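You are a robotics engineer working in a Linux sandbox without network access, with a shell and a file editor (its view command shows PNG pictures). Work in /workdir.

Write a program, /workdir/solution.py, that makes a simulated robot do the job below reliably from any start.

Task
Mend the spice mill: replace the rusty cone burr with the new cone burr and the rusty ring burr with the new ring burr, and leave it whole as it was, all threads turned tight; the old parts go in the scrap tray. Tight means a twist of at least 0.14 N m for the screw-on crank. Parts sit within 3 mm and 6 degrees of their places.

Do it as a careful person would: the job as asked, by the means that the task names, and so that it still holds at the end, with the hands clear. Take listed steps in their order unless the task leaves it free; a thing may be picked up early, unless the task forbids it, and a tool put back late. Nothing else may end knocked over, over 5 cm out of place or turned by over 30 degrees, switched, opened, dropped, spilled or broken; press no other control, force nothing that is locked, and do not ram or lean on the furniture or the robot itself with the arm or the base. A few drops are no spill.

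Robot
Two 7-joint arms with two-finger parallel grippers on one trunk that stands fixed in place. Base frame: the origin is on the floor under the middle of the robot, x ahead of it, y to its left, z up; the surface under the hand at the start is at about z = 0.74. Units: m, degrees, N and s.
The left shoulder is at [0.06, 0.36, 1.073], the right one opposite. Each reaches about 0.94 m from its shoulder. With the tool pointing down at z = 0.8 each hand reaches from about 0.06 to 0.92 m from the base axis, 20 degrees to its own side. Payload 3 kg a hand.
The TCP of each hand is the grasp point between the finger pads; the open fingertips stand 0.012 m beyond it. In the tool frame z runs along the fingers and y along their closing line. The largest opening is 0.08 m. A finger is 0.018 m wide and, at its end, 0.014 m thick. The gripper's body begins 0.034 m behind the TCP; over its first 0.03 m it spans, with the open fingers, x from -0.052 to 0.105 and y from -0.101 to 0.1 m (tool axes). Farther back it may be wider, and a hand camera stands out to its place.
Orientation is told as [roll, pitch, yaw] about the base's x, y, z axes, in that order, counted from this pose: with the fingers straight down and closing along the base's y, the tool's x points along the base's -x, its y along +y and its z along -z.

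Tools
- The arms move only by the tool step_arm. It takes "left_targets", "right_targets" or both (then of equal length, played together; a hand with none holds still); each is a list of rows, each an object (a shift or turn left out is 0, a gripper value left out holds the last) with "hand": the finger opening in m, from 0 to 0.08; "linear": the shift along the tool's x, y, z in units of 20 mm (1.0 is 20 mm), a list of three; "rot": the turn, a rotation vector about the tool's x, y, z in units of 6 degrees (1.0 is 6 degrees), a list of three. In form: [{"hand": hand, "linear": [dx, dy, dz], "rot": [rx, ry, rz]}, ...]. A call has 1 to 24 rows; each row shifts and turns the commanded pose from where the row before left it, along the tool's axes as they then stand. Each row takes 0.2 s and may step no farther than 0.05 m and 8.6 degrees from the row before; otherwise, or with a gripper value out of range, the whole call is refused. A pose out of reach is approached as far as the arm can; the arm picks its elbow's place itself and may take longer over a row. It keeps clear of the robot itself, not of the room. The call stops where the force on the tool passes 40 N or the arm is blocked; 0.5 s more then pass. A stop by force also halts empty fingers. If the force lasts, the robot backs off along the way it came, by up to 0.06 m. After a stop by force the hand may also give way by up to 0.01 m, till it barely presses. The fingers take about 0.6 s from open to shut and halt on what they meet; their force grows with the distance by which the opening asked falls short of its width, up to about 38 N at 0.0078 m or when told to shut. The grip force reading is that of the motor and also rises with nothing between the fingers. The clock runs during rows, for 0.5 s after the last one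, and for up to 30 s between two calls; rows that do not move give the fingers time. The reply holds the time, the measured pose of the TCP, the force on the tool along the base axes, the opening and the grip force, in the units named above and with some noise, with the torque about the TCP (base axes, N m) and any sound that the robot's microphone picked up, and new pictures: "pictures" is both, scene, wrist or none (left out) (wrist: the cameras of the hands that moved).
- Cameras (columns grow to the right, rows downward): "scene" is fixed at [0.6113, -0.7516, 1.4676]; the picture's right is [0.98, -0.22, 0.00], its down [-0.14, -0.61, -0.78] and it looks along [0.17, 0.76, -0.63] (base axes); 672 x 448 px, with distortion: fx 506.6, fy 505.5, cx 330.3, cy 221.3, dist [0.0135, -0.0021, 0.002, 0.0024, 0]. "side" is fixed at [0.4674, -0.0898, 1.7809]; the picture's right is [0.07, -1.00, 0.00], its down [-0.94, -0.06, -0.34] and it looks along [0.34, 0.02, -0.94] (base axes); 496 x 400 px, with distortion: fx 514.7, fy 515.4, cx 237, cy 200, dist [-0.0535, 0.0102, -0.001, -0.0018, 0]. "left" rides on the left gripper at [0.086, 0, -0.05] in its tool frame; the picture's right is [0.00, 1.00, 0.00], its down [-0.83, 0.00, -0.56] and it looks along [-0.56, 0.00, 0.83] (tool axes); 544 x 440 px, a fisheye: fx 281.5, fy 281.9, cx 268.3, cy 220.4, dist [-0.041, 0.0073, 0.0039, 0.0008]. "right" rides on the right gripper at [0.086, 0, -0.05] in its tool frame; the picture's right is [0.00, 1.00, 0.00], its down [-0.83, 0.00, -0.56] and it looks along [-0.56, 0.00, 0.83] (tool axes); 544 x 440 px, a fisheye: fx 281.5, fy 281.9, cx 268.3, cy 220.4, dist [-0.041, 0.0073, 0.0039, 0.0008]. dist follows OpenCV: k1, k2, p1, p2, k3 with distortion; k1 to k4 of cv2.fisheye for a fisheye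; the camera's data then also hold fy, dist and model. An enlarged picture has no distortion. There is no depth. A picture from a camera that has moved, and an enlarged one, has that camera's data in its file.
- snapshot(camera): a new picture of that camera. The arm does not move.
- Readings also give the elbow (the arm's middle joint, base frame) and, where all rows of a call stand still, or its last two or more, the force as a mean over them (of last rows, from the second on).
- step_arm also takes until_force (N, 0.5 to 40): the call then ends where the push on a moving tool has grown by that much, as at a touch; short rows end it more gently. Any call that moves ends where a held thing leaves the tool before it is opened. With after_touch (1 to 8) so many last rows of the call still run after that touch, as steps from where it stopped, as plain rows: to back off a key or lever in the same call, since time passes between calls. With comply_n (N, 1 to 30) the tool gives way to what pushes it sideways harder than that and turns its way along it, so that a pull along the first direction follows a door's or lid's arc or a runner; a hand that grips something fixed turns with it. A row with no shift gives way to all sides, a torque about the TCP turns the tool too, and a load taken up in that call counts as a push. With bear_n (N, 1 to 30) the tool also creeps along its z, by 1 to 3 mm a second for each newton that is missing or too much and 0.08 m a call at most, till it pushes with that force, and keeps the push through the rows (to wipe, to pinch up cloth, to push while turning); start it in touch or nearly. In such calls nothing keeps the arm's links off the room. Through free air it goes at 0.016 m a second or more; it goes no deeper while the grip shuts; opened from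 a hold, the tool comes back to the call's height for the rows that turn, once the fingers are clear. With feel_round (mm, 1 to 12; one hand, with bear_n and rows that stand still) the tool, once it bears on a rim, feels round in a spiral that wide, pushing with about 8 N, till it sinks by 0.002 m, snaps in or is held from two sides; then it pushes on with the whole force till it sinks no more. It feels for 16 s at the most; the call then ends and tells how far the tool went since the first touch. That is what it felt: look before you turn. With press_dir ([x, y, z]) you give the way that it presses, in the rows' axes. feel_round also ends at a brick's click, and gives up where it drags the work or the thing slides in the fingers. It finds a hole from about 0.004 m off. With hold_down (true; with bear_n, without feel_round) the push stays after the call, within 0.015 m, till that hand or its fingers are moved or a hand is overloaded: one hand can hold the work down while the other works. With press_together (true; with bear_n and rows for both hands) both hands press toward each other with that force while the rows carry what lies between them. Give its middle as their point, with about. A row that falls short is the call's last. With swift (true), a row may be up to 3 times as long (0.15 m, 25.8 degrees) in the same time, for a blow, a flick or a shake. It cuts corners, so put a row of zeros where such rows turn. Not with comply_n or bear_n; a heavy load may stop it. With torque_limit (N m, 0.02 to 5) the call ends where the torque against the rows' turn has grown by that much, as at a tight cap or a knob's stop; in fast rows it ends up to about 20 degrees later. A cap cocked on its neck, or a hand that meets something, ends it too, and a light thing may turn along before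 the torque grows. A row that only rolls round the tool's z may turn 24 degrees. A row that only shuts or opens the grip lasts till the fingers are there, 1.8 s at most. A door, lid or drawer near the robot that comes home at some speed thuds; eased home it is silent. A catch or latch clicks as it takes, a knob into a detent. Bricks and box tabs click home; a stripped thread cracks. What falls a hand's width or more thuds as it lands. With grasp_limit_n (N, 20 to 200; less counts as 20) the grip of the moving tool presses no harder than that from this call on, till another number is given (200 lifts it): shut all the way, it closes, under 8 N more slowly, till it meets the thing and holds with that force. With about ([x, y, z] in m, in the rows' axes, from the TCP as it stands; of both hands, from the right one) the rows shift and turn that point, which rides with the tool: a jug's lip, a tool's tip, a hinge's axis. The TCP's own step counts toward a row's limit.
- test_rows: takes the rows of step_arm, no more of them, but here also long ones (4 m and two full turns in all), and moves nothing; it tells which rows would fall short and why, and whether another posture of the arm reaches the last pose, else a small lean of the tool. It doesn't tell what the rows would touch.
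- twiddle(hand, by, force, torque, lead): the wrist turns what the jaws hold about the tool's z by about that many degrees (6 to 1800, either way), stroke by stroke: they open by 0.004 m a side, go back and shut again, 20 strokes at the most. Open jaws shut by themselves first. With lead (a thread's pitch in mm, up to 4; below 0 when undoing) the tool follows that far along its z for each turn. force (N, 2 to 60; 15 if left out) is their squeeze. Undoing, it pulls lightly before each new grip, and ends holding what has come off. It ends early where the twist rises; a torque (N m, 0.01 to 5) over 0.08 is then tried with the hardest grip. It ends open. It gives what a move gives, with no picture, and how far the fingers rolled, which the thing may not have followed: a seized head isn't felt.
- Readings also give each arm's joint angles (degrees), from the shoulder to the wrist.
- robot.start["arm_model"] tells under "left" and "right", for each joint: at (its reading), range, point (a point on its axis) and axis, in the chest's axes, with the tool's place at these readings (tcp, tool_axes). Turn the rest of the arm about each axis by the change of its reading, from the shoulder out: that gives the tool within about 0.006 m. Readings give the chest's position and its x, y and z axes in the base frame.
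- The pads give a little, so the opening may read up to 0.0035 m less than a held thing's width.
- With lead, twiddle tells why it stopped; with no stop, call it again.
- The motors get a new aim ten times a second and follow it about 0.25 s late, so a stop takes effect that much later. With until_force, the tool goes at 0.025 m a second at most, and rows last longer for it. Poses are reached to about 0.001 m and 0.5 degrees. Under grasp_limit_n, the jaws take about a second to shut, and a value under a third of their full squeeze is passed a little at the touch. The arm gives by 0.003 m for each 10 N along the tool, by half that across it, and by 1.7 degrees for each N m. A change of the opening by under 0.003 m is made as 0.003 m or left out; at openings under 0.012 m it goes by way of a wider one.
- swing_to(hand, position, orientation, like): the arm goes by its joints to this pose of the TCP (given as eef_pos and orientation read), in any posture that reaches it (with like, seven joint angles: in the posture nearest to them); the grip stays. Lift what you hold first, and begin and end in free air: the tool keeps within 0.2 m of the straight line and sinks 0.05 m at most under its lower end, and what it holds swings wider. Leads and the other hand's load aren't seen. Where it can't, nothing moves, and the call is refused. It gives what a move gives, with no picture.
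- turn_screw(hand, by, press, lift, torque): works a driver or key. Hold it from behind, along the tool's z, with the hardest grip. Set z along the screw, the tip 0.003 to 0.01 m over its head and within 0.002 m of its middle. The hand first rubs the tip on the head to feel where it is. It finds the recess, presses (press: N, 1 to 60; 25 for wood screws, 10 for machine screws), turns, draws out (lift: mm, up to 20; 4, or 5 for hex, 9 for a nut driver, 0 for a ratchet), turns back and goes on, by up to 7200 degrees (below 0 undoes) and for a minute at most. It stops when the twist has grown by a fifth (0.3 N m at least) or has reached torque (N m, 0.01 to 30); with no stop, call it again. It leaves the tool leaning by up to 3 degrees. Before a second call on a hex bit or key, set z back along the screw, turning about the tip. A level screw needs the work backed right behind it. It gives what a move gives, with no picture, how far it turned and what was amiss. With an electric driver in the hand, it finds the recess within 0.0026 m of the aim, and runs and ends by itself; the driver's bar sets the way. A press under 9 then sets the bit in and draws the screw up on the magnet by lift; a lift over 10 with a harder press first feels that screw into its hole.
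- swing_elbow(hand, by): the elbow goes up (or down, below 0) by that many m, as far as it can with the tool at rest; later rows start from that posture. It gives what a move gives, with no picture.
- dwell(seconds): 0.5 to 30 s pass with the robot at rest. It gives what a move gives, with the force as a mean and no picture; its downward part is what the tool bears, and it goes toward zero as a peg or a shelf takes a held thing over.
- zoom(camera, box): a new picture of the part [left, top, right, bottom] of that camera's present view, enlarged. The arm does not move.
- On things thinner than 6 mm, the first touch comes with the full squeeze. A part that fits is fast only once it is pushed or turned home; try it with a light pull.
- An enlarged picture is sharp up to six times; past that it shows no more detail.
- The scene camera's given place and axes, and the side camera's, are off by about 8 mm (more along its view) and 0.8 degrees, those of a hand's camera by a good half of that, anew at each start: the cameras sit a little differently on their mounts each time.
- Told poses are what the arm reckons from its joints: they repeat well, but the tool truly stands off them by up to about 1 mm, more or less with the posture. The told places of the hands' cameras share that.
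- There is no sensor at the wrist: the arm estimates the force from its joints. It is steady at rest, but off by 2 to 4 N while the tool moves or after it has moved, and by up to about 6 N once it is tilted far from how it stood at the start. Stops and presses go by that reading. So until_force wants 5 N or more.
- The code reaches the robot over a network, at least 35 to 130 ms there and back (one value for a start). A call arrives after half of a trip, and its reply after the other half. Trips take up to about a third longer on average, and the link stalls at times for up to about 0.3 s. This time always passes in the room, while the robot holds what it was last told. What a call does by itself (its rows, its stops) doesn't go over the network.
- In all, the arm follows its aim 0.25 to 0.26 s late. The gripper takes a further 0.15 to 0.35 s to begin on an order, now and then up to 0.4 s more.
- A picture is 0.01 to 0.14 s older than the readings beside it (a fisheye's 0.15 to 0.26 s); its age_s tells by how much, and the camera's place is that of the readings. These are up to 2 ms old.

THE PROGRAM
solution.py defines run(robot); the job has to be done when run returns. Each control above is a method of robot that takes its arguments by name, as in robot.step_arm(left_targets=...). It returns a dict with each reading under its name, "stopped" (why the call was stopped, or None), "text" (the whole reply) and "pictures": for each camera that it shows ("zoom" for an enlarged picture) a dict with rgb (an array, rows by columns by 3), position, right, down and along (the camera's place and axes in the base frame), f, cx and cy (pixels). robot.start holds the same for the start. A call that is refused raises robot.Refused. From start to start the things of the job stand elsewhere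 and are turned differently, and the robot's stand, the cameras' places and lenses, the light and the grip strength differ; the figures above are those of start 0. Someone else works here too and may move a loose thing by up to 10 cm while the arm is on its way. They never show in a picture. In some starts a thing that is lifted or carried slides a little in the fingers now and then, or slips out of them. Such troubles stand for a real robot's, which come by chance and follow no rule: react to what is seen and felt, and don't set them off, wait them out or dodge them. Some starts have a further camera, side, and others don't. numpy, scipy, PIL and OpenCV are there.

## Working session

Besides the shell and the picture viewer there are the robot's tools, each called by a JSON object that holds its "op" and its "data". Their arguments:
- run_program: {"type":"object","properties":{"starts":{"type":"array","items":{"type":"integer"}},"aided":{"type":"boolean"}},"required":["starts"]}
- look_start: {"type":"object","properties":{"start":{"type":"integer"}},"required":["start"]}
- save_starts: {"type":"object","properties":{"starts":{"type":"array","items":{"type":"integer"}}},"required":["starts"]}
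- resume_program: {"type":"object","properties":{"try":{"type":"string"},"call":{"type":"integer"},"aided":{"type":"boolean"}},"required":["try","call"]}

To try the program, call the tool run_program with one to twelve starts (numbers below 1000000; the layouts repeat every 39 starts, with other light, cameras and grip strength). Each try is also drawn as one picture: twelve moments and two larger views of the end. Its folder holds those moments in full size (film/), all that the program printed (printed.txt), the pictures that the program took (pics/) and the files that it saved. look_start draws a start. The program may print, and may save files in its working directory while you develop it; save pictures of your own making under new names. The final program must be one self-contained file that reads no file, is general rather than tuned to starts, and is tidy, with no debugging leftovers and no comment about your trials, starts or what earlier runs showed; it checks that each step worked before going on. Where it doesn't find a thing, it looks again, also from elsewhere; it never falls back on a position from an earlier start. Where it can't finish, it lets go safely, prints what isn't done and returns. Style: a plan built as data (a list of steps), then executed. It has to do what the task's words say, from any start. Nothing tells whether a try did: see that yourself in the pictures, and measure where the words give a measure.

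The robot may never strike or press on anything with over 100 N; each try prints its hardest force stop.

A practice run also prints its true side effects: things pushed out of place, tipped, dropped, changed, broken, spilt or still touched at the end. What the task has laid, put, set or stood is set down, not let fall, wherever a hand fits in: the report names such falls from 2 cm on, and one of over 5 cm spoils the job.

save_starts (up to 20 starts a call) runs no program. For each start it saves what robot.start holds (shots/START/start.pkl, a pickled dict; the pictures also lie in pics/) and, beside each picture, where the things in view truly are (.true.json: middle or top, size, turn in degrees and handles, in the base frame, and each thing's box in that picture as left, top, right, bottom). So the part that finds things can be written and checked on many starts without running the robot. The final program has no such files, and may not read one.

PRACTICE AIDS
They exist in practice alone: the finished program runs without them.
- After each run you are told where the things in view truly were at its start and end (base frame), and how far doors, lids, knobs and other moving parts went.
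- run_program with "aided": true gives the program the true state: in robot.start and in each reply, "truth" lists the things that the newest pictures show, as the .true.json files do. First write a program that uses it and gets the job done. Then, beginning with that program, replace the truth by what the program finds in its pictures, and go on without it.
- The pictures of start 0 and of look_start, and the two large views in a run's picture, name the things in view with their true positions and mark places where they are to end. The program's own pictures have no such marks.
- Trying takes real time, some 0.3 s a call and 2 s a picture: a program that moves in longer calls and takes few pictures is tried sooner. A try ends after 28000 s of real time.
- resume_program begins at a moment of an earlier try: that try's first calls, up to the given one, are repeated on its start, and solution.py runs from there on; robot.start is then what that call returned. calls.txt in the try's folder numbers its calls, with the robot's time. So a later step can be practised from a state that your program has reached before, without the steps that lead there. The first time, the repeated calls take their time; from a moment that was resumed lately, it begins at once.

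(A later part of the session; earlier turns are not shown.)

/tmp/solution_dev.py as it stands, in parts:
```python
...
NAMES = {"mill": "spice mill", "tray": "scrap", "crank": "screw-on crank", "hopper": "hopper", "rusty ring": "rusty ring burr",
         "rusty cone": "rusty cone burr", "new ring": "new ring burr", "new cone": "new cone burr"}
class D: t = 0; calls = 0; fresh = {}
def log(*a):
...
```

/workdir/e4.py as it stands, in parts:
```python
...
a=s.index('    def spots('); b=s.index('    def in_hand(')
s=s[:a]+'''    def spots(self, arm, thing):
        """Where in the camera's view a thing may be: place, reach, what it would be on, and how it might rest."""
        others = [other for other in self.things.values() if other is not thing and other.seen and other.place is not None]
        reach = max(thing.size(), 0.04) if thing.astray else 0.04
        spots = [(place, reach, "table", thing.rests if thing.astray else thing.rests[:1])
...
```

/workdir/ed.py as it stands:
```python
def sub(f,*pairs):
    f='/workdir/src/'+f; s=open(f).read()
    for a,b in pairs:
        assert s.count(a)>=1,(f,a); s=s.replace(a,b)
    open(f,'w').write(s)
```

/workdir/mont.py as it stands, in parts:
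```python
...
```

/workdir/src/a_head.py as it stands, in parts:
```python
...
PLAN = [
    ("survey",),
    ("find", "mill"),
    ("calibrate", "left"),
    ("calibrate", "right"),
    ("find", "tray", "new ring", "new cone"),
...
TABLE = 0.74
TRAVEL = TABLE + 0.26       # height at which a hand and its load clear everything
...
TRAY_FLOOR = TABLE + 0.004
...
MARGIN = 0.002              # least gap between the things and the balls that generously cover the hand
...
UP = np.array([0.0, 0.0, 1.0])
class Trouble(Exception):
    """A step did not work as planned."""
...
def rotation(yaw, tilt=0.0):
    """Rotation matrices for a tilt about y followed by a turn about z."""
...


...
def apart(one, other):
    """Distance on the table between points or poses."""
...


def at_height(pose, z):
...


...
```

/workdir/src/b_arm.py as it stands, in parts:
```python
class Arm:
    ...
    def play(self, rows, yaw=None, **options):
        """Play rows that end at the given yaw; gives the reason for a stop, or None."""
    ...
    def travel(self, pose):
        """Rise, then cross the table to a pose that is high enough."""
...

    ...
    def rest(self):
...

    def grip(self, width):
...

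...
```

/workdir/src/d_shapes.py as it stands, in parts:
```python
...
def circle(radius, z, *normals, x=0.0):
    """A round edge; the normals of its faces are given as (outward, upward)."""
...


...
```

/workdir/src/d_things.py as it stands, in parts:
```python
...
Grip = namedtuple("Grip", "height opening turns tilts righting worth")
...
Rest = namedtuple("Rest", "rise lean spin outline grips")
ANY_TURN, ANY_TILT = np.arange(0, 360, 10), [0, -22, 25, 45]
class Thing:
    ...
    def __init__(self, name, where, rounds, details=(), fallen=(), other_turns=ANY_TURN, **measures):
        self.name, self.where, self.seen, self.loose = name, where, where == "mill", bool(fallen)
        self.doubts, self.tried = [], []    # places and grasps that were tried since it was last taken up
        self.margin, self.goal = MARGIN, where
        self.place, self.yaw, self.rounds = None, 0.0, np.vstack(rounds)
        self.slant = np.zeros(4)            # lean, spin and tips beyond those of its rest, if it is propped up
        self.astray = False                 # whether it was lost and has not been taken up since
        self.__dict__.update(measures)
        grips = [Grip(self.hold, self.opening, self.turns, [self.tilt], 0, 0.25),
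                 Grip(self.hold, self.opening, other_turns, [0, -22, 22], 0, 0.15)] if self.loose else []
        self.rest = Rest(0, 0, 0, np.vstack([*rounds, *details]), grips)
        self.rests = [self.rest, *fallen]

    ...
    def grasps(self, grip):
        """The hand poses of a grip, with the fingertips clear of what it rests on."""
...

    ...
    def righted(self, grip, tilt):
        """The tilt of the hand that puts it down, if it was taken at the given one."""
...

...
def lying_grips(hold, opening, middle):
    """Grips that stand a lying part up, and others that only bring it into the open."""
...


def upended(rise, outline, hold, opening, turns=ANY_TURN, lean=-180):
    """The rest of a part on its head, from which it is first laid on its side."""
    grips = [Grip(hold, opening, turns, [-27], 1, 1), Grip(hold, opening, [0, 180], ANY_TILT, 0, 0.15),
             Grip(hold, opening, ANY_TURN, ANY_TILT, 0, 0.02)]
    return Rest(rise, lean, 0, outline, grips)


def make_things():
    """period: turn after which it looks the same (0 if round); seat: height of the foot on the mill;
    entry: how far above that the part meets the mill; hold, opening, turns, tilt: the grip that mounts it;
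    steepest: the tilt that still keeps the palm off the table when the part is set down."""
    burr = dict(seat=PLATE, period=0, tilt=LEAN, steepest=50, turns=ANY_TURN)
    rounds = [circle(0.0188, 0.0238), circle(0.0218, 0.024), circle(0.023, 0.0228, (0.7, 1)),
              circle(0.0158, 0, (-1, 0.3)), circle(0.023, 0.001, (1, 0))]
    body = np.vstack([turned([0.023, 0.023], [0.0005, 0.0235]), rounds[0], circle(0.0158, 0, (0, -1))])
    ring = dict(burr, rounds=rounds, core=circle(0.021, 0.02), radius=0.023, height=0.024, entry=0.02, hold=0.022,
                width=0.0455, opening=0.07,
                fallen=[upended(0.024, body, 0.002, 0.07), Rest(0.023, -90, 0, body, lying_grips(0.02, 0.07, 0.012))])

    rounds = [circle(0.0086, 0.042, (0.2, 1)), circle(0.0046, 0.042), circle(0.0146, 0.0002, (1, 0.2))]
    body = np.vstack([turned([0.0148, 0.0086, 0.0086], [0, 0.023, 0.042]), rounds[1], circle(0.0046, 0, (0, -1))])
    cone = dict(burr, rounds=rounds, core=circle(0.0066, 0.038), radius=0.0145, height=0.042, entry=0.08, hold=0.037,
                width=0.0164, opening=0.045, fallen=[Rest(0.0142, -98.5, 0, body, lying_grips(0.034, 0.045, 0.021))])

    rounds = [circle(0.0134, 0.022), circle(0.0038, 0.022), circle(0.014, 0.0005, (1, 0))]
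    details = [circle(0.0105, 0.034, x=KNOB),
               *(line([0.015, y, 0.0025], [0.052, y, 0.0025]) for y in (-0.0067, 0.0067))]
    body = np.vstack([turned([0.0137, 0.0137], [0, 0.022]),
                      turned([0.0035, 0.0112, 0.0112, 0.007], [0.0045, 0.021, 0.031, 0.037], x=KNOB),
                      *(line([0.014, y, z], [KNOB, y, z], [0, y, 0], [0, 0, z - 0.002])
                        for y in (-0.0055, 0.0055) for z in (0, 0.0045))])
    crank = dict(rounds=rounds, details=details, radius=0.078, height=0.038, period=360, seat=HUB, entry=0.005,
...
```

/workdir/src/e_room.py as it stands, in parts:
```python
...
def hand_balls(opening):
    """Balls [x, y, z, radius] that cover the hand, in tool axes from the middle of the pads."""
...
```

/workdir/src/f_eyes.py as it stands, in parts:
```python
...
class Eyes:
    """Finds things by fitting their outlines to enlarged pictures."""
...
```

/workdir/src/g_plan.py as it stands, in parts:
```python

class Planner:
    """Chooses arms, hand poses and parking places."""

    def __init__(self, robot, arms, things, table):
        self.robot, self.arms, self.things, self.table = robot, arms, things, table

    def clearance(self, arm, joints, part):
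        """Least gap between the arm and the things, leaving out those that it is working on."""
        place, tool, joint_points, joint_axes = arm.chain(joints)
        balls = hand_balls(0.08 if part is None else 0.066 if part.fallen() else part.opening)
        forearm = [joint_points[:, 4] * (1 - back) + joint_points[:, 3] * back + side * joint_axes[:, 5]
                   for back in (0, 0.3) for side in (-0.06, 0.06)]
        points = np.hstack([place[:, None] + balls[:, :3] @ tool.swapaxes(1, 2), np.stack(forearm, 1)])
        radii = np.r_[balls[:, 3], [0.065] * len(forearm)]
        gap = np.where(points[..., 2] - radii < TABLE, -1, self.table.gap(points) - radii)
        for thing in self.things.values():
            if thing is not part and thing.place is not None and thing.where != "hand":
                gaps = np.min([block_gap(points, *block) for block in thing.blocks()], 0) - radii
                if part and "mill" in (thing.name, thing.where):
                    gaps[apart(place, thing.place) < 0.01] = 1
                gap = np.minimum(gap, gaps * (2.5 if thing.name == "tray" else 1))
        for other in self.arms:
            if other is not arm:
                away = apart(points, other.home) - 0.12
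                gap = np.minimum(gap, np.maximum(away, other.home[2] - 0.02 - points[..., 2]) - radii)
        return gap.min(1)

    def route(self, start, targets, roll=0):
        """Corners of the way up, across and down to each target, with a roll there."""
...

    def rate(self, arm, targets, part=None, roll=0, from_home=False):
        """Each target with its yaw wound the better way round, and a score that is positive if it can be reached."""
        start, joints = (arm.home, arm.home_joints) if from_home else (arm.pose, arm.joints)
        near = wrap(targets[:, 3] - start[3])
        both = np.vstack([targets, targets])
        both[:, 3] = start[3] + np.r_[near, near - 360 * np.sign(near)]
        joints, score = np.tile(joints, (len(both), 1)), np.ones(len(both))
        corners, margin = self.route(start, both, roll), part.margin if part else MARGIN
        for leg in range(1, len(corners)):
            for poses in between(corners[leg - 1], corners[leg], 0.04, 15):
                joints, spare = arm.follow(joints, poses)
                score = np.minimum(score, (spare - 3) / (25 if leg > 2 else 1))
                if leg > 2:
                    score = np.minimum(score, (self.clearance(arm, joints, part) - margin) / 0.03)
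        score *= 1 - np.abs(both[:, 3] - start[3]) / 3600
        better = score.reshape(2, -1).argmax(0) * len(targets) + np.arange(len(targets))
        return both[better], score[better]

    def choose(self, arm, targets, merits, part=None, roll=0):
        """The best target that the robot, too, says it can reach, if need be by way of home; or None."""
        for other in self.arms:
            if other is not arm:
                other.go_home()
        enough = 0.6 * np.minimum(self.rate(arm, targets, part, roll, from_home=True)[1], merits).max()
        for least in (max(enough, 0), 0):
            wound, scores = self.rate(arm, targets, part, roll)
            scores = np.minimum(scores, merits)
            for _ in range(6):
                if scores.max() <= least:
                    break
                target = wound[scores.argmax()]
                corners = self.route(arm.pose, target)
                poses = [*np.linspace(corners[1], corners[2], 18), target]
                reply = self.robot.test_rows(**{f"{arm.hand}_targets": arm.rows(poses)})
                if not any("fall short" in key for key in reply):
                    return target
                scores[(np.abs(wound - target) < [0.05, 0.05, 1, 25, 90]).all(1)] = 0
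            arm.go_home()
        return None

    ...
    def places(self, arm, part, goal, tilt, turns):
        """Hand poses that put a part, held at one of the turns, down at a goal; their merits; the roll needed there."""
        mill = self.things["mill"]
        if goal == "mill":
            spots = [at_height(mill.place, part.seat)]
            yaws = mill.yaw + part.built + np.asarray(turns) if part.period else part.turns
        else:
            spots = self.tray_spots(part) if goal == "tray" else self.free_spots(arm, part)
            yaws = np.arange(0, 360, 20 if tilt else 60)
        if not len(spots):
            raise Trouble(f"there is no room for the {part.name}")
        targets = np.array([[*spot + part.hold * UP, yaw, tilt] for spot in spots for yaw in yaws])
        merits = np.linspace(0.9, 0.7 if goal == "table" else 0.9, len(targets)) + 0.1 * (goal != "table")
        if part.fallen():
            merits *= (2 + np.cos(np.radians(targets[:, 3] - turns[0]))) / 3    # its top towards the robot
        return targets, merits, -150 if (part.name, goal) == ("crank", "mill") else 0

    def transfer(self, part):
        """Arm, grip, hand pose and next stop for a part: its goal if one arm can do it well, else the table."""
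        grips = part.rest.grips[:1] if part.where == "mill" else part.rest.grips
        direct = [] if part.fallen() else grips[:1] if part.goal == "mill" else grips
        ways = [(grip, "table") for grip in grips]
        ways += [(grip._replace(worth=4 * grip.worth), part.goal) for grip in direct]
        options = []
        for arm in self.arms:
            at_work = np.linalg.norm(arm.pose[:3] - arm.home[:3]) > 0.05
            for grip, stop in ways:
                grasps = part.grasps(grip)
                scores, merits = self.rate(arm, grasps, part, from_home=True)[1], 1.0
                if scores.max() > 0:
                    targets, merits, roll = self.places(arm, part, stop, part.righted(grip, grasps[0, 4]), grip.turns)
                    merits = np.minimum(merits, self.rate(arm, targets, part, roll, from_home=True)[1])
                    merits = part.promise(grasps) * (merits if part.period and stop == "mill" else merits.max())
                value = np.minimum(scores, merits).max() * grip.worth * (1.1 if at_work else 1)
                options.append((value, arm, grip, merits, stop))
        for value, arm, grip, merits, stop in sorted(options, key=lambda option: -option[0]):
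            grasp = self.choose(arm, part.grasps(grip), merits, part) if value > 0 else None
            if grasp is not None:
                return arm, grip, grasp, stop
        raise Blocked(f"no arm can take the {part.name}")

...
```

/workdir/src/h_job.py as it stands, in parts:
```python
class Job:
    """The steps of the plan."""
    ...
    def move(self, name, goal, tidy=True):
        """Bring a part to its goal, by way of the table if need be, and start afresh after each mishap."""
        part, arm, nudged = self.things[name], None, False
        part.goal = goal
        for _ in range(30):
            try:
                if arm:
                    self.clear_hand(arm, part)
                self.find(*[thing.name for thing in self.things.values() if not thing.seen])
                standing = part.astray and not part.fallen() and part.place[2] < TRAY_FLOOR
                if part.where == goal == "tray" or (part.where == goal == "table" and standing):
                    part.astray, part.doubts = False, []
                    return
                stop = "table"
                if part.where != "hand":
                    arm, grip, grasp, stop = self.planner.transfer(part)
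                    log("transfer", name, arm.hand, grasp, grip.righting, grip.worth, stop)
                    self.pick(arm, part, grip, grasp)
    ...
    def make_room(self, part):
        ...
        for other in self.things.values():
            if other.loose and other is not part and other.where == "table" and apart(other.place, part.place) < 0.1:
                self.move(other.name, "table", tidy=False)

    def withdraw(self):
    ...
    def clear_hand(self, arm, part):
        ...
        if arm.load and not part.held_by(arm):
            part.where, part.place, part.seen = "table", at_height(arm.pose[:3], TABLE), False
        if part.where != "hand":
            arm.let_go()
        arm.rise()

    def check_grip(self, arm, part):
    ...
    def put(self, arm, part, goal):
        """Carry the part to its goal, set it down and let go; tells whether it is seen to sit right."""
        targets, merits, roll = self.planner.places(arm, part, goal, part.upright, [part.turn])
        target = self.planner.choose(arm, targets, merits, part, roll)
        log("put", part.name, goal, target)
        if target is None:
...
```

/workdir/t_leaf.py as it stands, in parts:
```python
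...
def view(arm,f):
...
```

```bash
cd /workdir && P=runs/045_start29/pics; python3 mont.py m1.png 4 340 $P/312_zoom.png $P/320_zoom.png $P/326_zoom.png $P/328_zoom.png $P/348_left.png $P/349_zoom.png $P/354_zoom.png $P/358_zoom.png $P/372_left.png $P/374_zoom.png $P/382_left.png $P/384_zoom.png $P/392_left.png $P/402_left.png $P/417_left.png $P/427_left.png $P/428_zoom.png $P/429_zoom.png $P/430_zoom.png $P/435_zoom.png
```

```text
(no output)
```

View /workdir/m1.png

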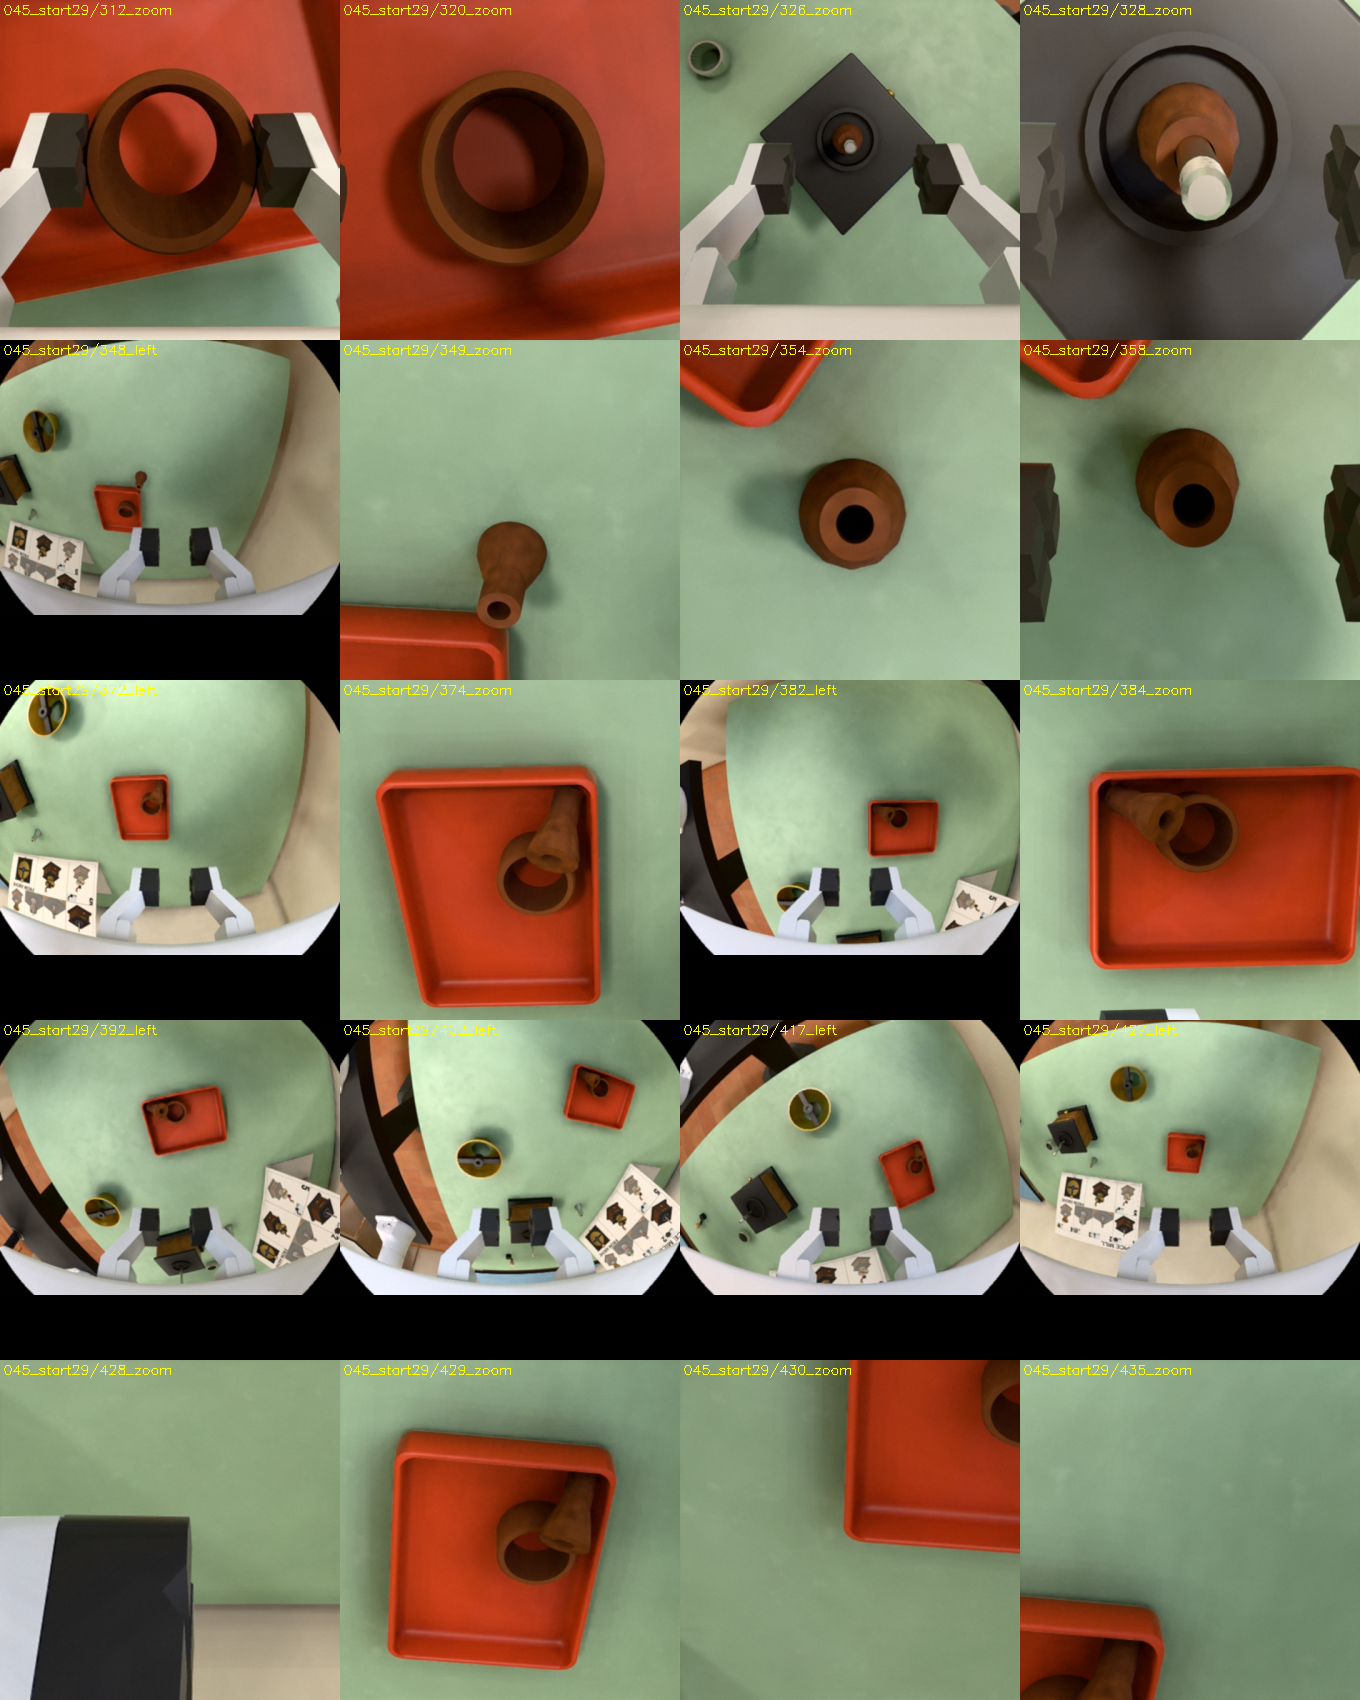

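```bash
cd /workdir && cat src/dev_lab2.py; cat shw.py; grep -l "found rusty [a-z]* tray" runs/*/log.txt; cat stub.py
```

```text
import pickle
D.left = 0; D.gone = set(); D.inner = 0
_move = Job.move
def move(self, name, goal, tidy=True):
    if not tidy: return _move(self, name, goal, tidy)
    if name in D.gone: return
    D.job = self; D.left = 1; D.n = 0; D.part = name; log('=====', name, goal)
    try: _move(self, name, goal); log('LAB ok', name, D.n); _print('ok' if D.n else '-', end=' ')
    except Hopeless as t:
        log('LAB failed', name, t); _print('FAILED', name, t); th = self.things[name]; th.seen = True; D.gone.add(name)
        for a in self.arms: a.let_go(); a.rise()
        if th.where == 'mill' or apart(th.place, self.mill.place) < 0.06: raise
        th.where = 'gone'
Job.move = move
Job.screw = lambda self, arm, crank: None
Job.tighten = lambda self, arm, crank: self.release(arm, crank)
_print = print
def print(*a, **k):
    if not str(a[0]).startswith('Trying'): _print(*a, **k)
_through = Arm.through
def through(self, *ends):
    if not hasattr(D, 'rng'): D.rng = np.random.default_rng(int(abs(self.first_view.rgb.astype(int).sum())) % 100000 + SEED)
    if self.load and D.left and self.load.name == D.part:
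        poses = [self.pose]
        for end in ends: poses += between(poses[-1], end, 0.025, 6)
        for k in range(1, min(len(poses), 20)):
            p = poses[k]
            if np.linalg.norm((p - poses[k - 1])[:3]) < 0.012: continue
            T = D.job.things; near = min(apart(p, T['mill'].place), apart(p, T['tray'].place) + 0.02)
            if D.rng.random() < (0.1 if near < 0.01 else 0.25 if near < 0.12 else 0.02):
                rows = self.rows((poses[1:] + poses[-1:] * 4)[:k + 3]); rows[max(k - 2, 0)]['hand'] = self.width + 0.009
                self.play(rows); self.grip(0); D.left -= 1; D.n += 1
                log('DROP', self.load.name, p, 'from mill', apart(p, T['mill'].place))
                raise Trouble('dropped')
    return _through(self, *ends)
Arm.through = through
_fit = Eyes.fit
def fit(self, view, thing, rest, place, reach, most=180):
    pose, share = _fit(self, view, thing, rest, place, reach, most)
    t = D.fresh.get(NAMES[thing.name])
    if thing.astray and getattr(D, 'lastview', None) is not view:
        D.lastview = view
        with open('shots.pkl', 'ab') as f:
            pickle.dump(dict(name=thing.name, png=cv2.imencode('.jpg', view.rgb, [1, 97])[1], mount=view.arm.mount, place=place - rest.rise * UP, reach=reach, truth=t, calls=D.calls,
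                pic=dict(position=view.told_place, right=view.told_axes[:, 0], down=view.told_axes[:, 1], along=view.told_axes[:, 2], f=view.focal[0], cx=view.centre[0], cy=view.centre[1])), f)
    return pose, share
Eyes.fit = fit
SEED = 0
import sys,pickle,cv2,numpy as np
from mont import mont
def shots(fn):
    with open(fn,'rb') as f:
        while True:
            try: yield pickle.load(f)
            except Exception: break
if __name__=='__main__':
    ims=[]
    for spec in sys.argv[1:]:
        run,calls=spec.split(':'); want=[]
        for c in calls.split(','):
            a,_,b=c.partition('-'); want+=range(int(a),int(b or a)+1)
        for s in shots(f'runs/{run}/shots.pkl'):
            if s['calls'] in want:
                im=cv2.imdecode(s['png'],1)[:,:,::-1].copy(); im=cv2.resize(im,(300,300*im.shape[0]//im.shape[1]))[:300]; cv2.putText(im,f"{run[4:]} {s['name']} #{s['calls']}",(3,14),0,0.5,(0,255,255),1); ims.append(im)
    print(len(ims)); mont(ims[:30],'m1.png',5 if len(ims)<=20 else 6,270 if len(ims)<=20 else 225)
runs/043_start12/log.txt
runs/043_start14/log.txt
import json,glob,sys,time,pickle
import vt
for f in 'a_head.py b_arm.py c_view.py d_shapes.py d_things.py e_room.py f_eyes.py g_plan.py h_job.py'.split(): exec(open('/workdir/src/'+f).read())
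np.set_printoptions(precision=3, suppress=True, linewidth=200)
def log(*a): pass
class Rb:
    def test_rows(s,**k): return {}
def home(a): a.joints=a.home_joints.copy(); a.pose=a.home.copy()
Arm.go_home=home
def make(s):
    rb=Rb(); rb.start=pickle.load(open(f'/workdir/shots/{s}/start.pkl','rb'))
    T={}
    for f in glob.glob(f'/workdir/shots/{s}/pics/*.true.json'): T.update({t['name']:t for t in json.load(open(f))['things']})
    job=Job(rb)
    for a in job.arms: job.table.add(a.first_view); home(a)
    for n,t in job.things.items():
        p=vt.tpose(T,n)
        if p is None: p=np.array([*job.mill.place[:2],t.seat,0])
        t.place,t.yaw=p[:3],p[3]; t.built=t.yaw-job.mill.yaw; t.seen=True
    return job
```

```bash
cd /workdir && python3 - <<'EOF'
from ed import sub
sub('g_plan.py',
('''

class Planner:''','''

# what a hand goes somewhere for: the part, how wide the fingers stand, and how far it has to roll there
Errand = namedtuple("Errand", "part opening roll", defaults=(None, 0.08, 0))


class Planner:'''),
("def clearance(self, arm, joints, part):","def clearance(self, arm, joints, errand):"),
("        balls = hand_balls(0.08 if part is None else 0.066 if part.fallen() else part.opening)\n",
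 "        part, balls = errand.part, hand_balls(errand.opening)\n"),
("def rate(self, arm, targets, part=None, roll=0, from_home=False):","def rate(self, arm, targets, errand, from_home=False):"),
("corners, margin = self.route(start, both, roll), part.margin if part else MARGIN",
 "corners, margin = self.route(start, both, errand.roll), errand.part.margin if errand.part else MARGIN"),
("self.clearance(arm, joints, part)","self.clearance(arm, joints, errand)"),
("def choose(self, arm, targets, merits, part=None, roll=0):","def choose(self, arm, targets, merits, errand=Errand()):"),
("self.rate(arm, targets, part, roll, from_home=True)","self.rate(arm, targets, errand, from_home=True)"),
("self.rate(arm, targets, part, roll)","self.rate(arm, targets, errand)"),
("down at a goal; their merits; the roll needed there.","down at a goal; their merits; the errand."),
("""        return targets, merits, -150 if (part.name, goal) == ("crank", "mill") else 0
""","""        roll = -150 if (part.name, goal) == ("crank", "mill") else 0
        return targets, merits, Errand(part, 0.066 if part.fallen() else part.opening, roll)
"""),
("self.rate(arm, grasps, part, from_home=True)","self.rate(arm, grasps, Errand(part, grip.opening), from_home=True)"),
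("targets, merits, roll = self.places(arm, part, stop, part.righted(grip, grasps[0, 4]), grip.turns)",
 "tilt = part.righted(grip, grasps[0, 4])\n                    targets, merits, errand = self.places(arm, part, stop, tilt, grip.turns)"),
("self.choose(arm, part.grasps(grip), merits, part) if","self.choose(arm, part.grasps(grip), merits, Errand(part, grip.opening)) if"),
)
sub('d_things.py',
('''def upended(rise, outline, hold, opening, turns=ANY_TURN, lean=-180):''',
'''def tight_grips(*ways):
    """Grips for corners, with the fingers hardly wider than the part; a way is (height, width, turn)."""
    return [Grip(height, width + 0.009, [turn, turn + 180], ANY_TILT, 0, 0.1) for height, width, turn in ways]


def upended(rise, outline, hold, opening, turns=ANY_TURN, lean=-180):'''),
("""                 Grip(self.hold, self.opening, other_turns, [0, -22, 22], 0, 0.15)] if self.loose else []
""","""                 Grip(self.hold, self.opening, other_turns, [0, -22, 22], 0, 0.15),
                 Grip(self.hold, self.width + 0.009, other_turns, [0], 0, 0.02)] if self.loose else []
"""),
("""    ring = dict(burr, rounds=rounds, core=circle(0.021, 0.02), radius=0.023, height=0.024, entry=0.02, hold=0.022,
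                width=0.0455, opening=0.07,
                fallen=[upended(0.024, body, 0.002, 0.07), Rest(0.023, -90, 0, body, lying_grips(0.02, 0.07, 0.012))])
""","""    grips = lying_grips(0.02, 0.07, 0.012) + tight_grips((0.012, 0.046, 0), (0.012, 0.024, 90))
    ring = dict(burr, rounds=rounds, core=circle(0.021, 0.02), radius=0.023, height=0.024, entry=0.02, hold=0.022,
                width=0.0455, opening=0.07, fallen=[upended(0.024, body, 0.002, 0.06), Rest(0.023, -90, 0, body, grips)])
"""),
("""    cone = dict(burr, rounds=rounds, core=circle(0.0066, 0.038), radius=0.0145, height=0.042, entry=0.08, hold=0.037,
                width=0.0164, opening=0.045, fallen=[Rest(0.0142, -98.5, 0, body, lying_grips(0.034, 0.045, 0.021))])
""","""    grips = lying_grips(0.034, 0.045, 0.021) + tight_grips((0.034, 0.02, 0), (0.006, 0.03, 0), (0.021, 0.044, 90))
    cone = dict(burr, rounds=rounds, core=circle(0.0066, 0.038), radius=0.0145, height=0.042, entry=0.08, hold=0.037,
                width=0.0164, opening=0.045, fallen=[Rest(0.0142, -98.5, 0, body, grips)])
"""))
sub('h_job.py',
("        for _ in range(30):\n","        for attempt in range(30):\n"),
("""                standing = part.astray and not part.fallen() and part.place[2] < TRAY_FLOOR
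                if part.where == goal == "tray" or (part.where == goal == "table" and standing):
                    part.astray, part.doubts = False, []
                    return
""","""                standing = part.astray and not part.fallen() and part.place[2] < TRAY_FLOOR
                if part.where == goal == "table" and standing:
                    part.astray, part.doubts = False, []
                    return
                if part.where == goal == "tray" and attempt > 10:
                    print(f"The {name} lies in the tray, but could not be taken up and set down there.")
                    return
"""),
("""            if other.loose and other is not part and other.where == "table" and apart(other.place, part.place) < 0.1:
                self.move(other.name, "table", tidy=False)
""","""            if other.loose and other is not part and other.where != "mill" and apart(other.place, part.place) < 0.1:
                self.move(other.name, other.where, tidy=False)
"""),
("""            part.where, part.place, part.seen = "table", at_height(arm.pose[:3], TABLE), False
""","""            part.where, part.place, part.seen = "table", at_height(arm.pose[:3], TABLE), False
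            tray = self.things["tray"]
            if apart(tray.place, part.place) < 0.15:    # the falling part may have shifted it
                tray.seen, tray.doubts = False, []
"""),
("""        targets, merits, roll = self.planner.places(arm, part, goal, part.upright, [part.turn])
        target = self.planner.choose(arm, targets, merits, part, roll)
""","""        target = self.planner.choose(arm, *self.planner.places(arm, part, goal, part.upright, [part.turn]))
"""))
EOF
cat > src/dev_lab3.py <<'EOF'
import pickle
PLAN[7:] = [("lab", "rusty ring")] * 3 + [("lab", "rusty cone")] * 5 + [("withdraw",)]
D.left = 0
_print = print
def print(*a, **k):
    if not str(a[0]).startswith('Trying'): _print(*a, **k)
def lab(self, name):
    D.left = 1; t = D.t; log('=====', name)
    self.move(name, 'tray'); log('LAB done', name, D.t - t); _print(name, round(D.t - t), end='; ')
Job.lab = lab
_put = Job.put
def put(self, arm, part, goal):
    if not hasattr(D, 'rng'): D.rng = np.random.default_rng(int(abs(arm.first_view.rgb.astype(int).sum())) % 100000 + SEED)
    if D.left and goal == 'tray':
        target = self.planner.choose(arm, *self.planner.places(arm, part, goal, part.upright, [part.turn]))
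        tray = self.things['tray']
        target[:3] = tray.place + rotation(tray.yaw) @ [*D.rng.uniform(-1, 1, 2) * [0.055, 0.035], 0]; target[2] = TRAVEL
        way = at_height(self.mill.place - tray.place, 0); way = np.r_[way / np.linalg.norm(way), 0, 0]
        arm.travel(target + 0.1 * way)
        rows = arm.rows([target + k * 0.025 * way for k in (3, 2, 1, 0, 0, 0, 0)]); rows[1]['hand'] = arm.width + 0.009
        arm.play(rows); arm.grip(0); D.left = 0
        log('DROP', part.name, arm.pose[:2] - tray.place[:2])
        raise Trouble('dropped')
    return _put(self, arm, part, goal)
Job.put = put
_fit = Eyes.fit
def fit(self, view, thing, rest, place, reach, most=180):
    pose, share = _fit(self, view, thing, rest, place, reach, most)
    t = D.fresh.get(NAMES[thing.name])
    if thing.astray and getattr(D, 'lastview', None) is not view:
        D.lastview = view
        with open('shots.pkl', 'ab') as f:
            pickle.dump(dict(name=thing.name, png=cv2.imencode('.jpg', view.rgb, [1, 97])[1], mount=view.arm.mount, place=place - rest.rise * UP, reach=reach, truth=t, calls=D.calls,
                things={n: (h.where, h.place, h.yaw) for n, h in self.things.items()},
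                pic=dict(position=view.told_place, right=view.told_axes[:, 0], down=view.told_axes[:, 1], along=view.told_axes[:, 2], f=view.focal[0], cx=view.centre[0], cy=view.centre[1])), f)
    return pose, share
Eyes.fit = fit
SEED = 0
EOF
python3 mkfinal.py; sed -i 's/choose(arm,t,m,part,r)/choose(arm,t,m,r)/' t_park.py; cat t_park.py; timeout 500 python3 t_park.py 2>&1 | tail -8; ./mk dev_lab3.py
```

```text
long 587 121 width=0.0455, opening=0.07, fallen=[upended(0.024, body, 0.002, 0.06), Rest(0.023, -90, 0, body, grips)])
1340 lines
from t_96 import *
for d in sorted(glob.glob('runs/04[02]_*')):
    s=int(d.split('start')[1])%39; job=load(s,d); T=job.things; P=job.planner; out=[]
    for n in 'crank','hopper':
        th=T[n]; th.goal='table'; arm,grip,grasp,stop=P.transfer(th); tg,m,roll=P.places(arm,th,'table',0,[0]); t=P.choose(arm,tg,m,th); th.where='table'; th.place=at_height(t[:3],TABLE); th.yaw=t[3]-(grasp[3]-th.yaw)
        out+=[arm.hand[0],t[:2],'edge',round(float(job.table.lookup(job.table.to_edge,t)),2),'dist',round(float(apart(t,job.mill.place)),2)]
    for n,g in ('rusty ring','tray'),('rusty cone','tray'),('new cone','mill'),('new ring','mill'),('hopper','mill'),('crank','mill'):
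        th=T[n]; th.goal=g
        try: arm,grip,grasp,stop=P.transfer(th); out.append(arm.hand[0]+('' if stop==g else '*'))
        except Blocked: out.append('BLOCKED')
        th.where=g; th.place=at_height(T[g].place,th.seat if g=='mill' else TRAY_FLOOR)+(0 if g=='mill' else np.array([0.04*('cone' in n),0,0]))
    print(s,*out,flush=True)
Traceback (most recent call last):
  File "/workdir/t_park.py", line 5, in <module>
    th=T[n]; th.goal='table'; arm,grip,grasp,stop=P.transfer(th); tg,m,roll=P.places(arm,th,'table',0,[0]); t=P.choose(arm,tg,m,th); th.where='table'; th.place=at_height(t[:3],TABLE); th.yaw=t[3]-(grasp[3]-th.yaw)
                                                                                                              ~~~~~~~~^^^^^^^^^^^^^
  File "<string>", line 63, in choose
  File "<string>", line 47, in rate
AttributeError: 'Thing' object has no attribute 'roll'
1429 ../solution.py
```

```bash
cd /workdir && python3 - <<'EOF'
from ed import sub
sub('d_things.py',
("""                width=0.0455, opening=0.07, fallen=[upended(0.024, body, 0.002, 0.06), Rest(0.023, -90, 0, body, grips)])
""","""                width=0.0455, opening=0.07,
                fallen=[upended(0.024, body, 0.002, 0.06), Rest(0.023, -90, 0, body, grips)])
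"""))
EOF
sed -i 's/t=P.choose(arm,tg,m,th)/t=P.choose(arm,tg,m,roll)/' t_park.py; timeout 400 python3 t_park.py 2>&1 | cut -c1-140 | tail -25; ./mk dev_lab3.py
```

```text
1 r [ 0.52  -0.385] edge 0.24 dist 0.35 r [ 0.52  -0.245] edge 0.24 dist 0.21 l l r r r r
3 r [ 0.66  -0.525] edge 0.26 dist 0.41 r [0.485 0.07 ] edge 0.2 dist 0.25 l l r r* r r
5 r [ 0.52  -0.385] edge 0.25 dist 0.45 r [ 0.695 -0.385] edge 0.42 dist 0.44 l l r r r r
6 r [ 0.66  -0.455] edge 0.34 dist 0.38 r [0.485 0.035] edge 0.17 dist 0.27 l l r r r r
8 r [ 0.695 -0.42 ] edge 0.37 dist 0.37 r [ 0.52 -0.42] edge 0.26 dist 0.38 l l l r r r
9 r [ 0.52  -0.385] edge 0.24 dist 0.38 r [ 0.695 -0.35 ] edge 0.42 dist 0.34 l l r r r r
11 r [ 0.66 -0.42] edge 0.32 dist 0.46 r [ 0.485 -0.49 ] edge 0.24 dist 0.52 l l r r r r
12 r [ 0.66  -0.385] edge 0.33 dist 0.41 l [0.485 0.245] edge 0.15 dist 0.25 l l r r l r
14 l [0.485 0.175] edge 0.16 dist 0.32 l [ 0.485 -0.14 ] edge 0.16 dist 0.33 l l r r l l
15 r [ 0.66  -0.455] edge 0.35 dist 0.38 r [ 0.485 -0.525] edge 0.25 dist 0.44 l l r r r r
17 r [ 0.52 -0.35] edge 0.19 dist 0.28 r [0.485 0.105] edge 0.16 dist 0.25 l l r r r r
19 r [ 0.52  -0.315] edge 0.2 dist 0.29 r [0.52 0.  ] edge 0.2 dist 0.26 l l r r r r
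0 r [ 0.66  -0.525] edge 0.28 dist 0.44 r [ 0.555 -0.105] edge 0.18 dist 0.24 l l r r r r
1 r [ 0.52  -0.385] edge 0.24 dist 0.35 r [ 0.52  -0.245] edge 0.24 dist 0.21 l l r r r r
3 r [ 0.66  -0.525] edge 0.26 dist 0.41 r [0.485 0.07 ] edge 0.21 dist 0.25 l l r r* r r
5 r [ 0.52  -0.385] edge 0.24 dist 0.45 r [ 0.695 -0.385] edge 0.4 dist 0.44 l l r r r r
6 r [ 0.66  -0.455] edge 0.33 dist 0.38 r [0.485 0.035] edge 0.16 dist 0.27 l l r r r r
8 r [ 0.695 -0.42 ] edge 0.36 dist 0.37 r [ 0.52 -0.42] edge 0.24 dist 0.38 l l l r r r
9 r [ 0.625 -0.42 ] edge 0.34 dist 0.4 r [ 0.52  -0.315] edge 0.24 dist 0.31 l l r l r r
11 r [ 0.625 -0.455] edge 0.28 dist 0.49 r [ 0.66  -0.245] edge 0.42 dist 0.3 l l r r r r
12 r [ 0.66  -0.385] edge 0.34 dist 0.41 l [0.485 0.245] edge 0.17 dist 0.25 l l r r l r
14 l [0.485 0.175] edge 0.16 dist 0.32 l [ 0.485 -0.14 ] edge 0.16 dist 0.33 l l r r l l
15 r [ 0.66  -0.455] edge 0.32 dist 0.38 r [ 0.485 -0.525] edge 0.25 dist 0.44 l l r r r r
18 r [ 0.52  -0.455] edge 0.28 dist 0.49 r [ 0.695 -0.385] edge 0.36 dist 0.47 l l r r r r
1430 ../solution.py
```

{"op": "run_program", "data": {"starts": [29,2,11,19], "aided": true}}

```text
start 29: the program ran to its end; ended at 793 s after 542 calls; force stops 0; side effects: cm scrap was pushed out of place; cm ring worn was dropped, not set down; picture: runs/046_start29/film.png
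truly, at the start (base frame, m): spice mill middle [0.616, -0.169, 0.824], turned -88.0 degrees; new cone burr middle [0.787, -0.155, 0.761], turned 88.0 degrees; new ring burr middle [0.695, -0.356, 0.752], turned 51.0 degrees; hopper middle [0.619, -0.169, 0.865], turned -88.0 degrees; screw-on crank middle [0.649, -0.168, 0.915], turned -88.0 degrees; rusty cone burr middle [0.619, -0.169, 0.849], turned -88.0 degrees; rusty ring burr middle [0.619, -0.169, 0.84], turned -88.0 degrees; scrap top [0.725, 0.22, 0.744], turned -90.0 degrees; scrap tray middle [0.725, 0.22, 0.752], turned -90.0 degrees
truly, at the end (base frame, m): spice mill middle [0.616, -0.169, 0.824], turned -88.0 degrees; new cone burr middle [0.787, -0.155, 0.761], turned 88.0 degrees; new ring burr middle [0.695, -0.356, 0.752], turned 51.0 degrees; hopper middle [0.624, 0.035, 0.771], turned 0.0 degrees; screw-on crank middle [0.454, 0.063, 0.759], turned 105.0 degrees; rusty cone burr middle [0.619, -0.169, 0.849], turned -88.0 degrees; rusty ring burr middle [0.973, 0.15, 0.752], turned 110.0 degrees; scrap top [0.734, 0.328, 0.744], turned -73.0 degrees
rusty ring 186; rusty ring 131; Stopped: the rusty ring did not get to the tray. Not done:
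('lab', 'rusty ring')
('lab', 'rusty cone')
('lab', 'rusty cone')
('lab', 'rusty cone')
('lab', 'rusty cone')
('lab', 'rusty cone')
('withdraw',)

start 2: the program ran to its end; ended at 4741 s after 3248 calls; force stops 0; side effects: cm ring worn was dropped, not set down; cm crank was dropped, not set down; picture: runs/046_start2/film.png
truly, at the start (base frame, m): spice mill middle [0.556, -0.112, 0.824], turned -80.0 degrees; new cone burr middle [0.738, -0.172, 0.761], turned 80.0 degrees; new ring burr middle [0.437, -0.256, 0.752], turned 108.0 degrees; hopper middle [0.559, -0.112, 0.865], turned -80.0 degrees; screw-on crank middle [0.589, -0.106, 0.915], turned -80.0 degrees; rusty cone burr middle [0.559, -0.112, 0.849], turned -80.0 degrees; rusty ring burr middle [0.559, -0.112, 0.84], turned -80.0 degrees; scrap top [0.675, 0.12, 0.744], turned -90.0 degrees
truly, at the end (base frame, m): 
rusty ring 89; Stopped: the rusty ring did not get to the tray. Not done:
('lab', 'rusty ring')
('lab', 'rusty ring')
('lab', 'rusty cone')
('lab', 'rusty cone')
('lab', 'rusty cone')
('lab', 'rusty cone')
('lab', 'rusty cone')
('withdraw',)

start 11: the program ran to its end; ended at 1806 s after 1124 calls; force stops 0; side effects: cm cone worn was dropped, not set down; cm ring worn was dropped, not set down; picture: runs/046_start11/film.png
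truly, at the start (base frame, m): spice mill middle [0.532, 0.027, 0.824], turned -138.0 degrees; new cone burr middle [0.579, -0.119, 0.761], turned -67.0 degrees; new ring burr middle [0.478, -0.266, 0.752], turned 7.0 degrees; hopper middle [0.534, 0.025, 0.865], turned -138.0 degrees; screw-on crank middle [0.555, 0.002, 0.915], turned -138.0 degrees; rusty cone burr middle [0.534, 0.025, 0.849], turned -138.0 degrees; rusty ring burr middle [0.534, 0.025, 0.84], turned -138.0 degrees; scrap top [0.575, 0.27, 0.744], turned -90.0 degrees
truly, at the end (base frame, m): spice mill middle [0.533, 0.027, 0.824], turned -138.0 degrees; new cone burr middle [0.579, -0.119, 0.761], turned -67.0 degrees; new ring burr middle [0.478, -0.266, 0.752], turned 7.0 degrees; hopper middle [0.66, -0.245, 0.771], turned 180.0 degrees; screw-on crank middle [0.639, -0.398, 0.759], turned 45.0 degrees; rusty cone burr middle [0.61, 0.236, 0.765], turned -22.0 degrees; rusty ring burr middle [0.567, 0.296, 0.756], turned 36.0 degrees; scrap top [0.564, 0.265, 0.744], turned -93.0 degrees; scrap tray middle [0.564, 0.265, 0.752], turned -93.0 degrees
rusty ring 355; rusty ring 91; rusty ring 91; rusty cone 232; rusty cone 88; rusty cone 297; rusty cone 193; rusty cone 166; The mill is mended.

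start 19: the program ran to its end; ended at 831 s after 584 calls; force stops 0; side effects: cm ring worn was dropped, not set down; picture: runs/046_start19/film.png
truly, at the start (base frame, m): spice mill middle [0.741, -0.129, 0.824], turned -135.0 degrees; new cone burr middle [0.752, -0.412, 0.761], turned 12.0 degrees; new ring burr middle [0.745, -0.3, 0.752], turned -84.0 degrees; hopper middle [0.743, -0.131, 0.865], turned -135.0 degrees; screw-on crank middle [0.765, -0.153, 0.915], turned -135.0 degrees; rusty cone burr middle [0.743, -0.131, 0.849], turned -135.0 degrees; rusty ring burr middle [0.743, -0.131, 0.84], turned -135.0 degrees; scrap top [0.725, 0.17, 0.744], turned -90.0 degrees; scrap tray middle [0.725, 0.17, 0.752], turned -90.0 degrees
truly, at the end (base frame, m): spice mill middle [0.741, -0.129, 0.824], turned -135.0 degrees; new cone burr middle [0.752, -0.412, 0.761], turned 12.0 degrees; new ring burr middle [0.745, -0.3, 0.752], turned -84.0 degrees; hopper middle [0.521, 0.0, 0.771], turned 179.0 degrees; screw-on crank middle [0.529, -0.344, 0.759], turned -165.0 degrees; rusty cone burr middle [0.744, -0.131, 0.849], turned -135.0 degrees; rusty ring burr middle [0.431, 0.421, 0.752], turned -122.0 degrees; scrap top [0.723, 0.182, 0.744], turned -92.0 degrees
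rusty ring 277; rusty ring 86; Stopped: the rusty ring is not to be found. Not done:
('lab', 'rusty ring')
('lab', 'rusty cone')
('lab', 'rusty cone')
('lab', 'rusty cone')
('lab', 'rusty cone')
('lab', 'rusty cone')
('withdraw',)
```

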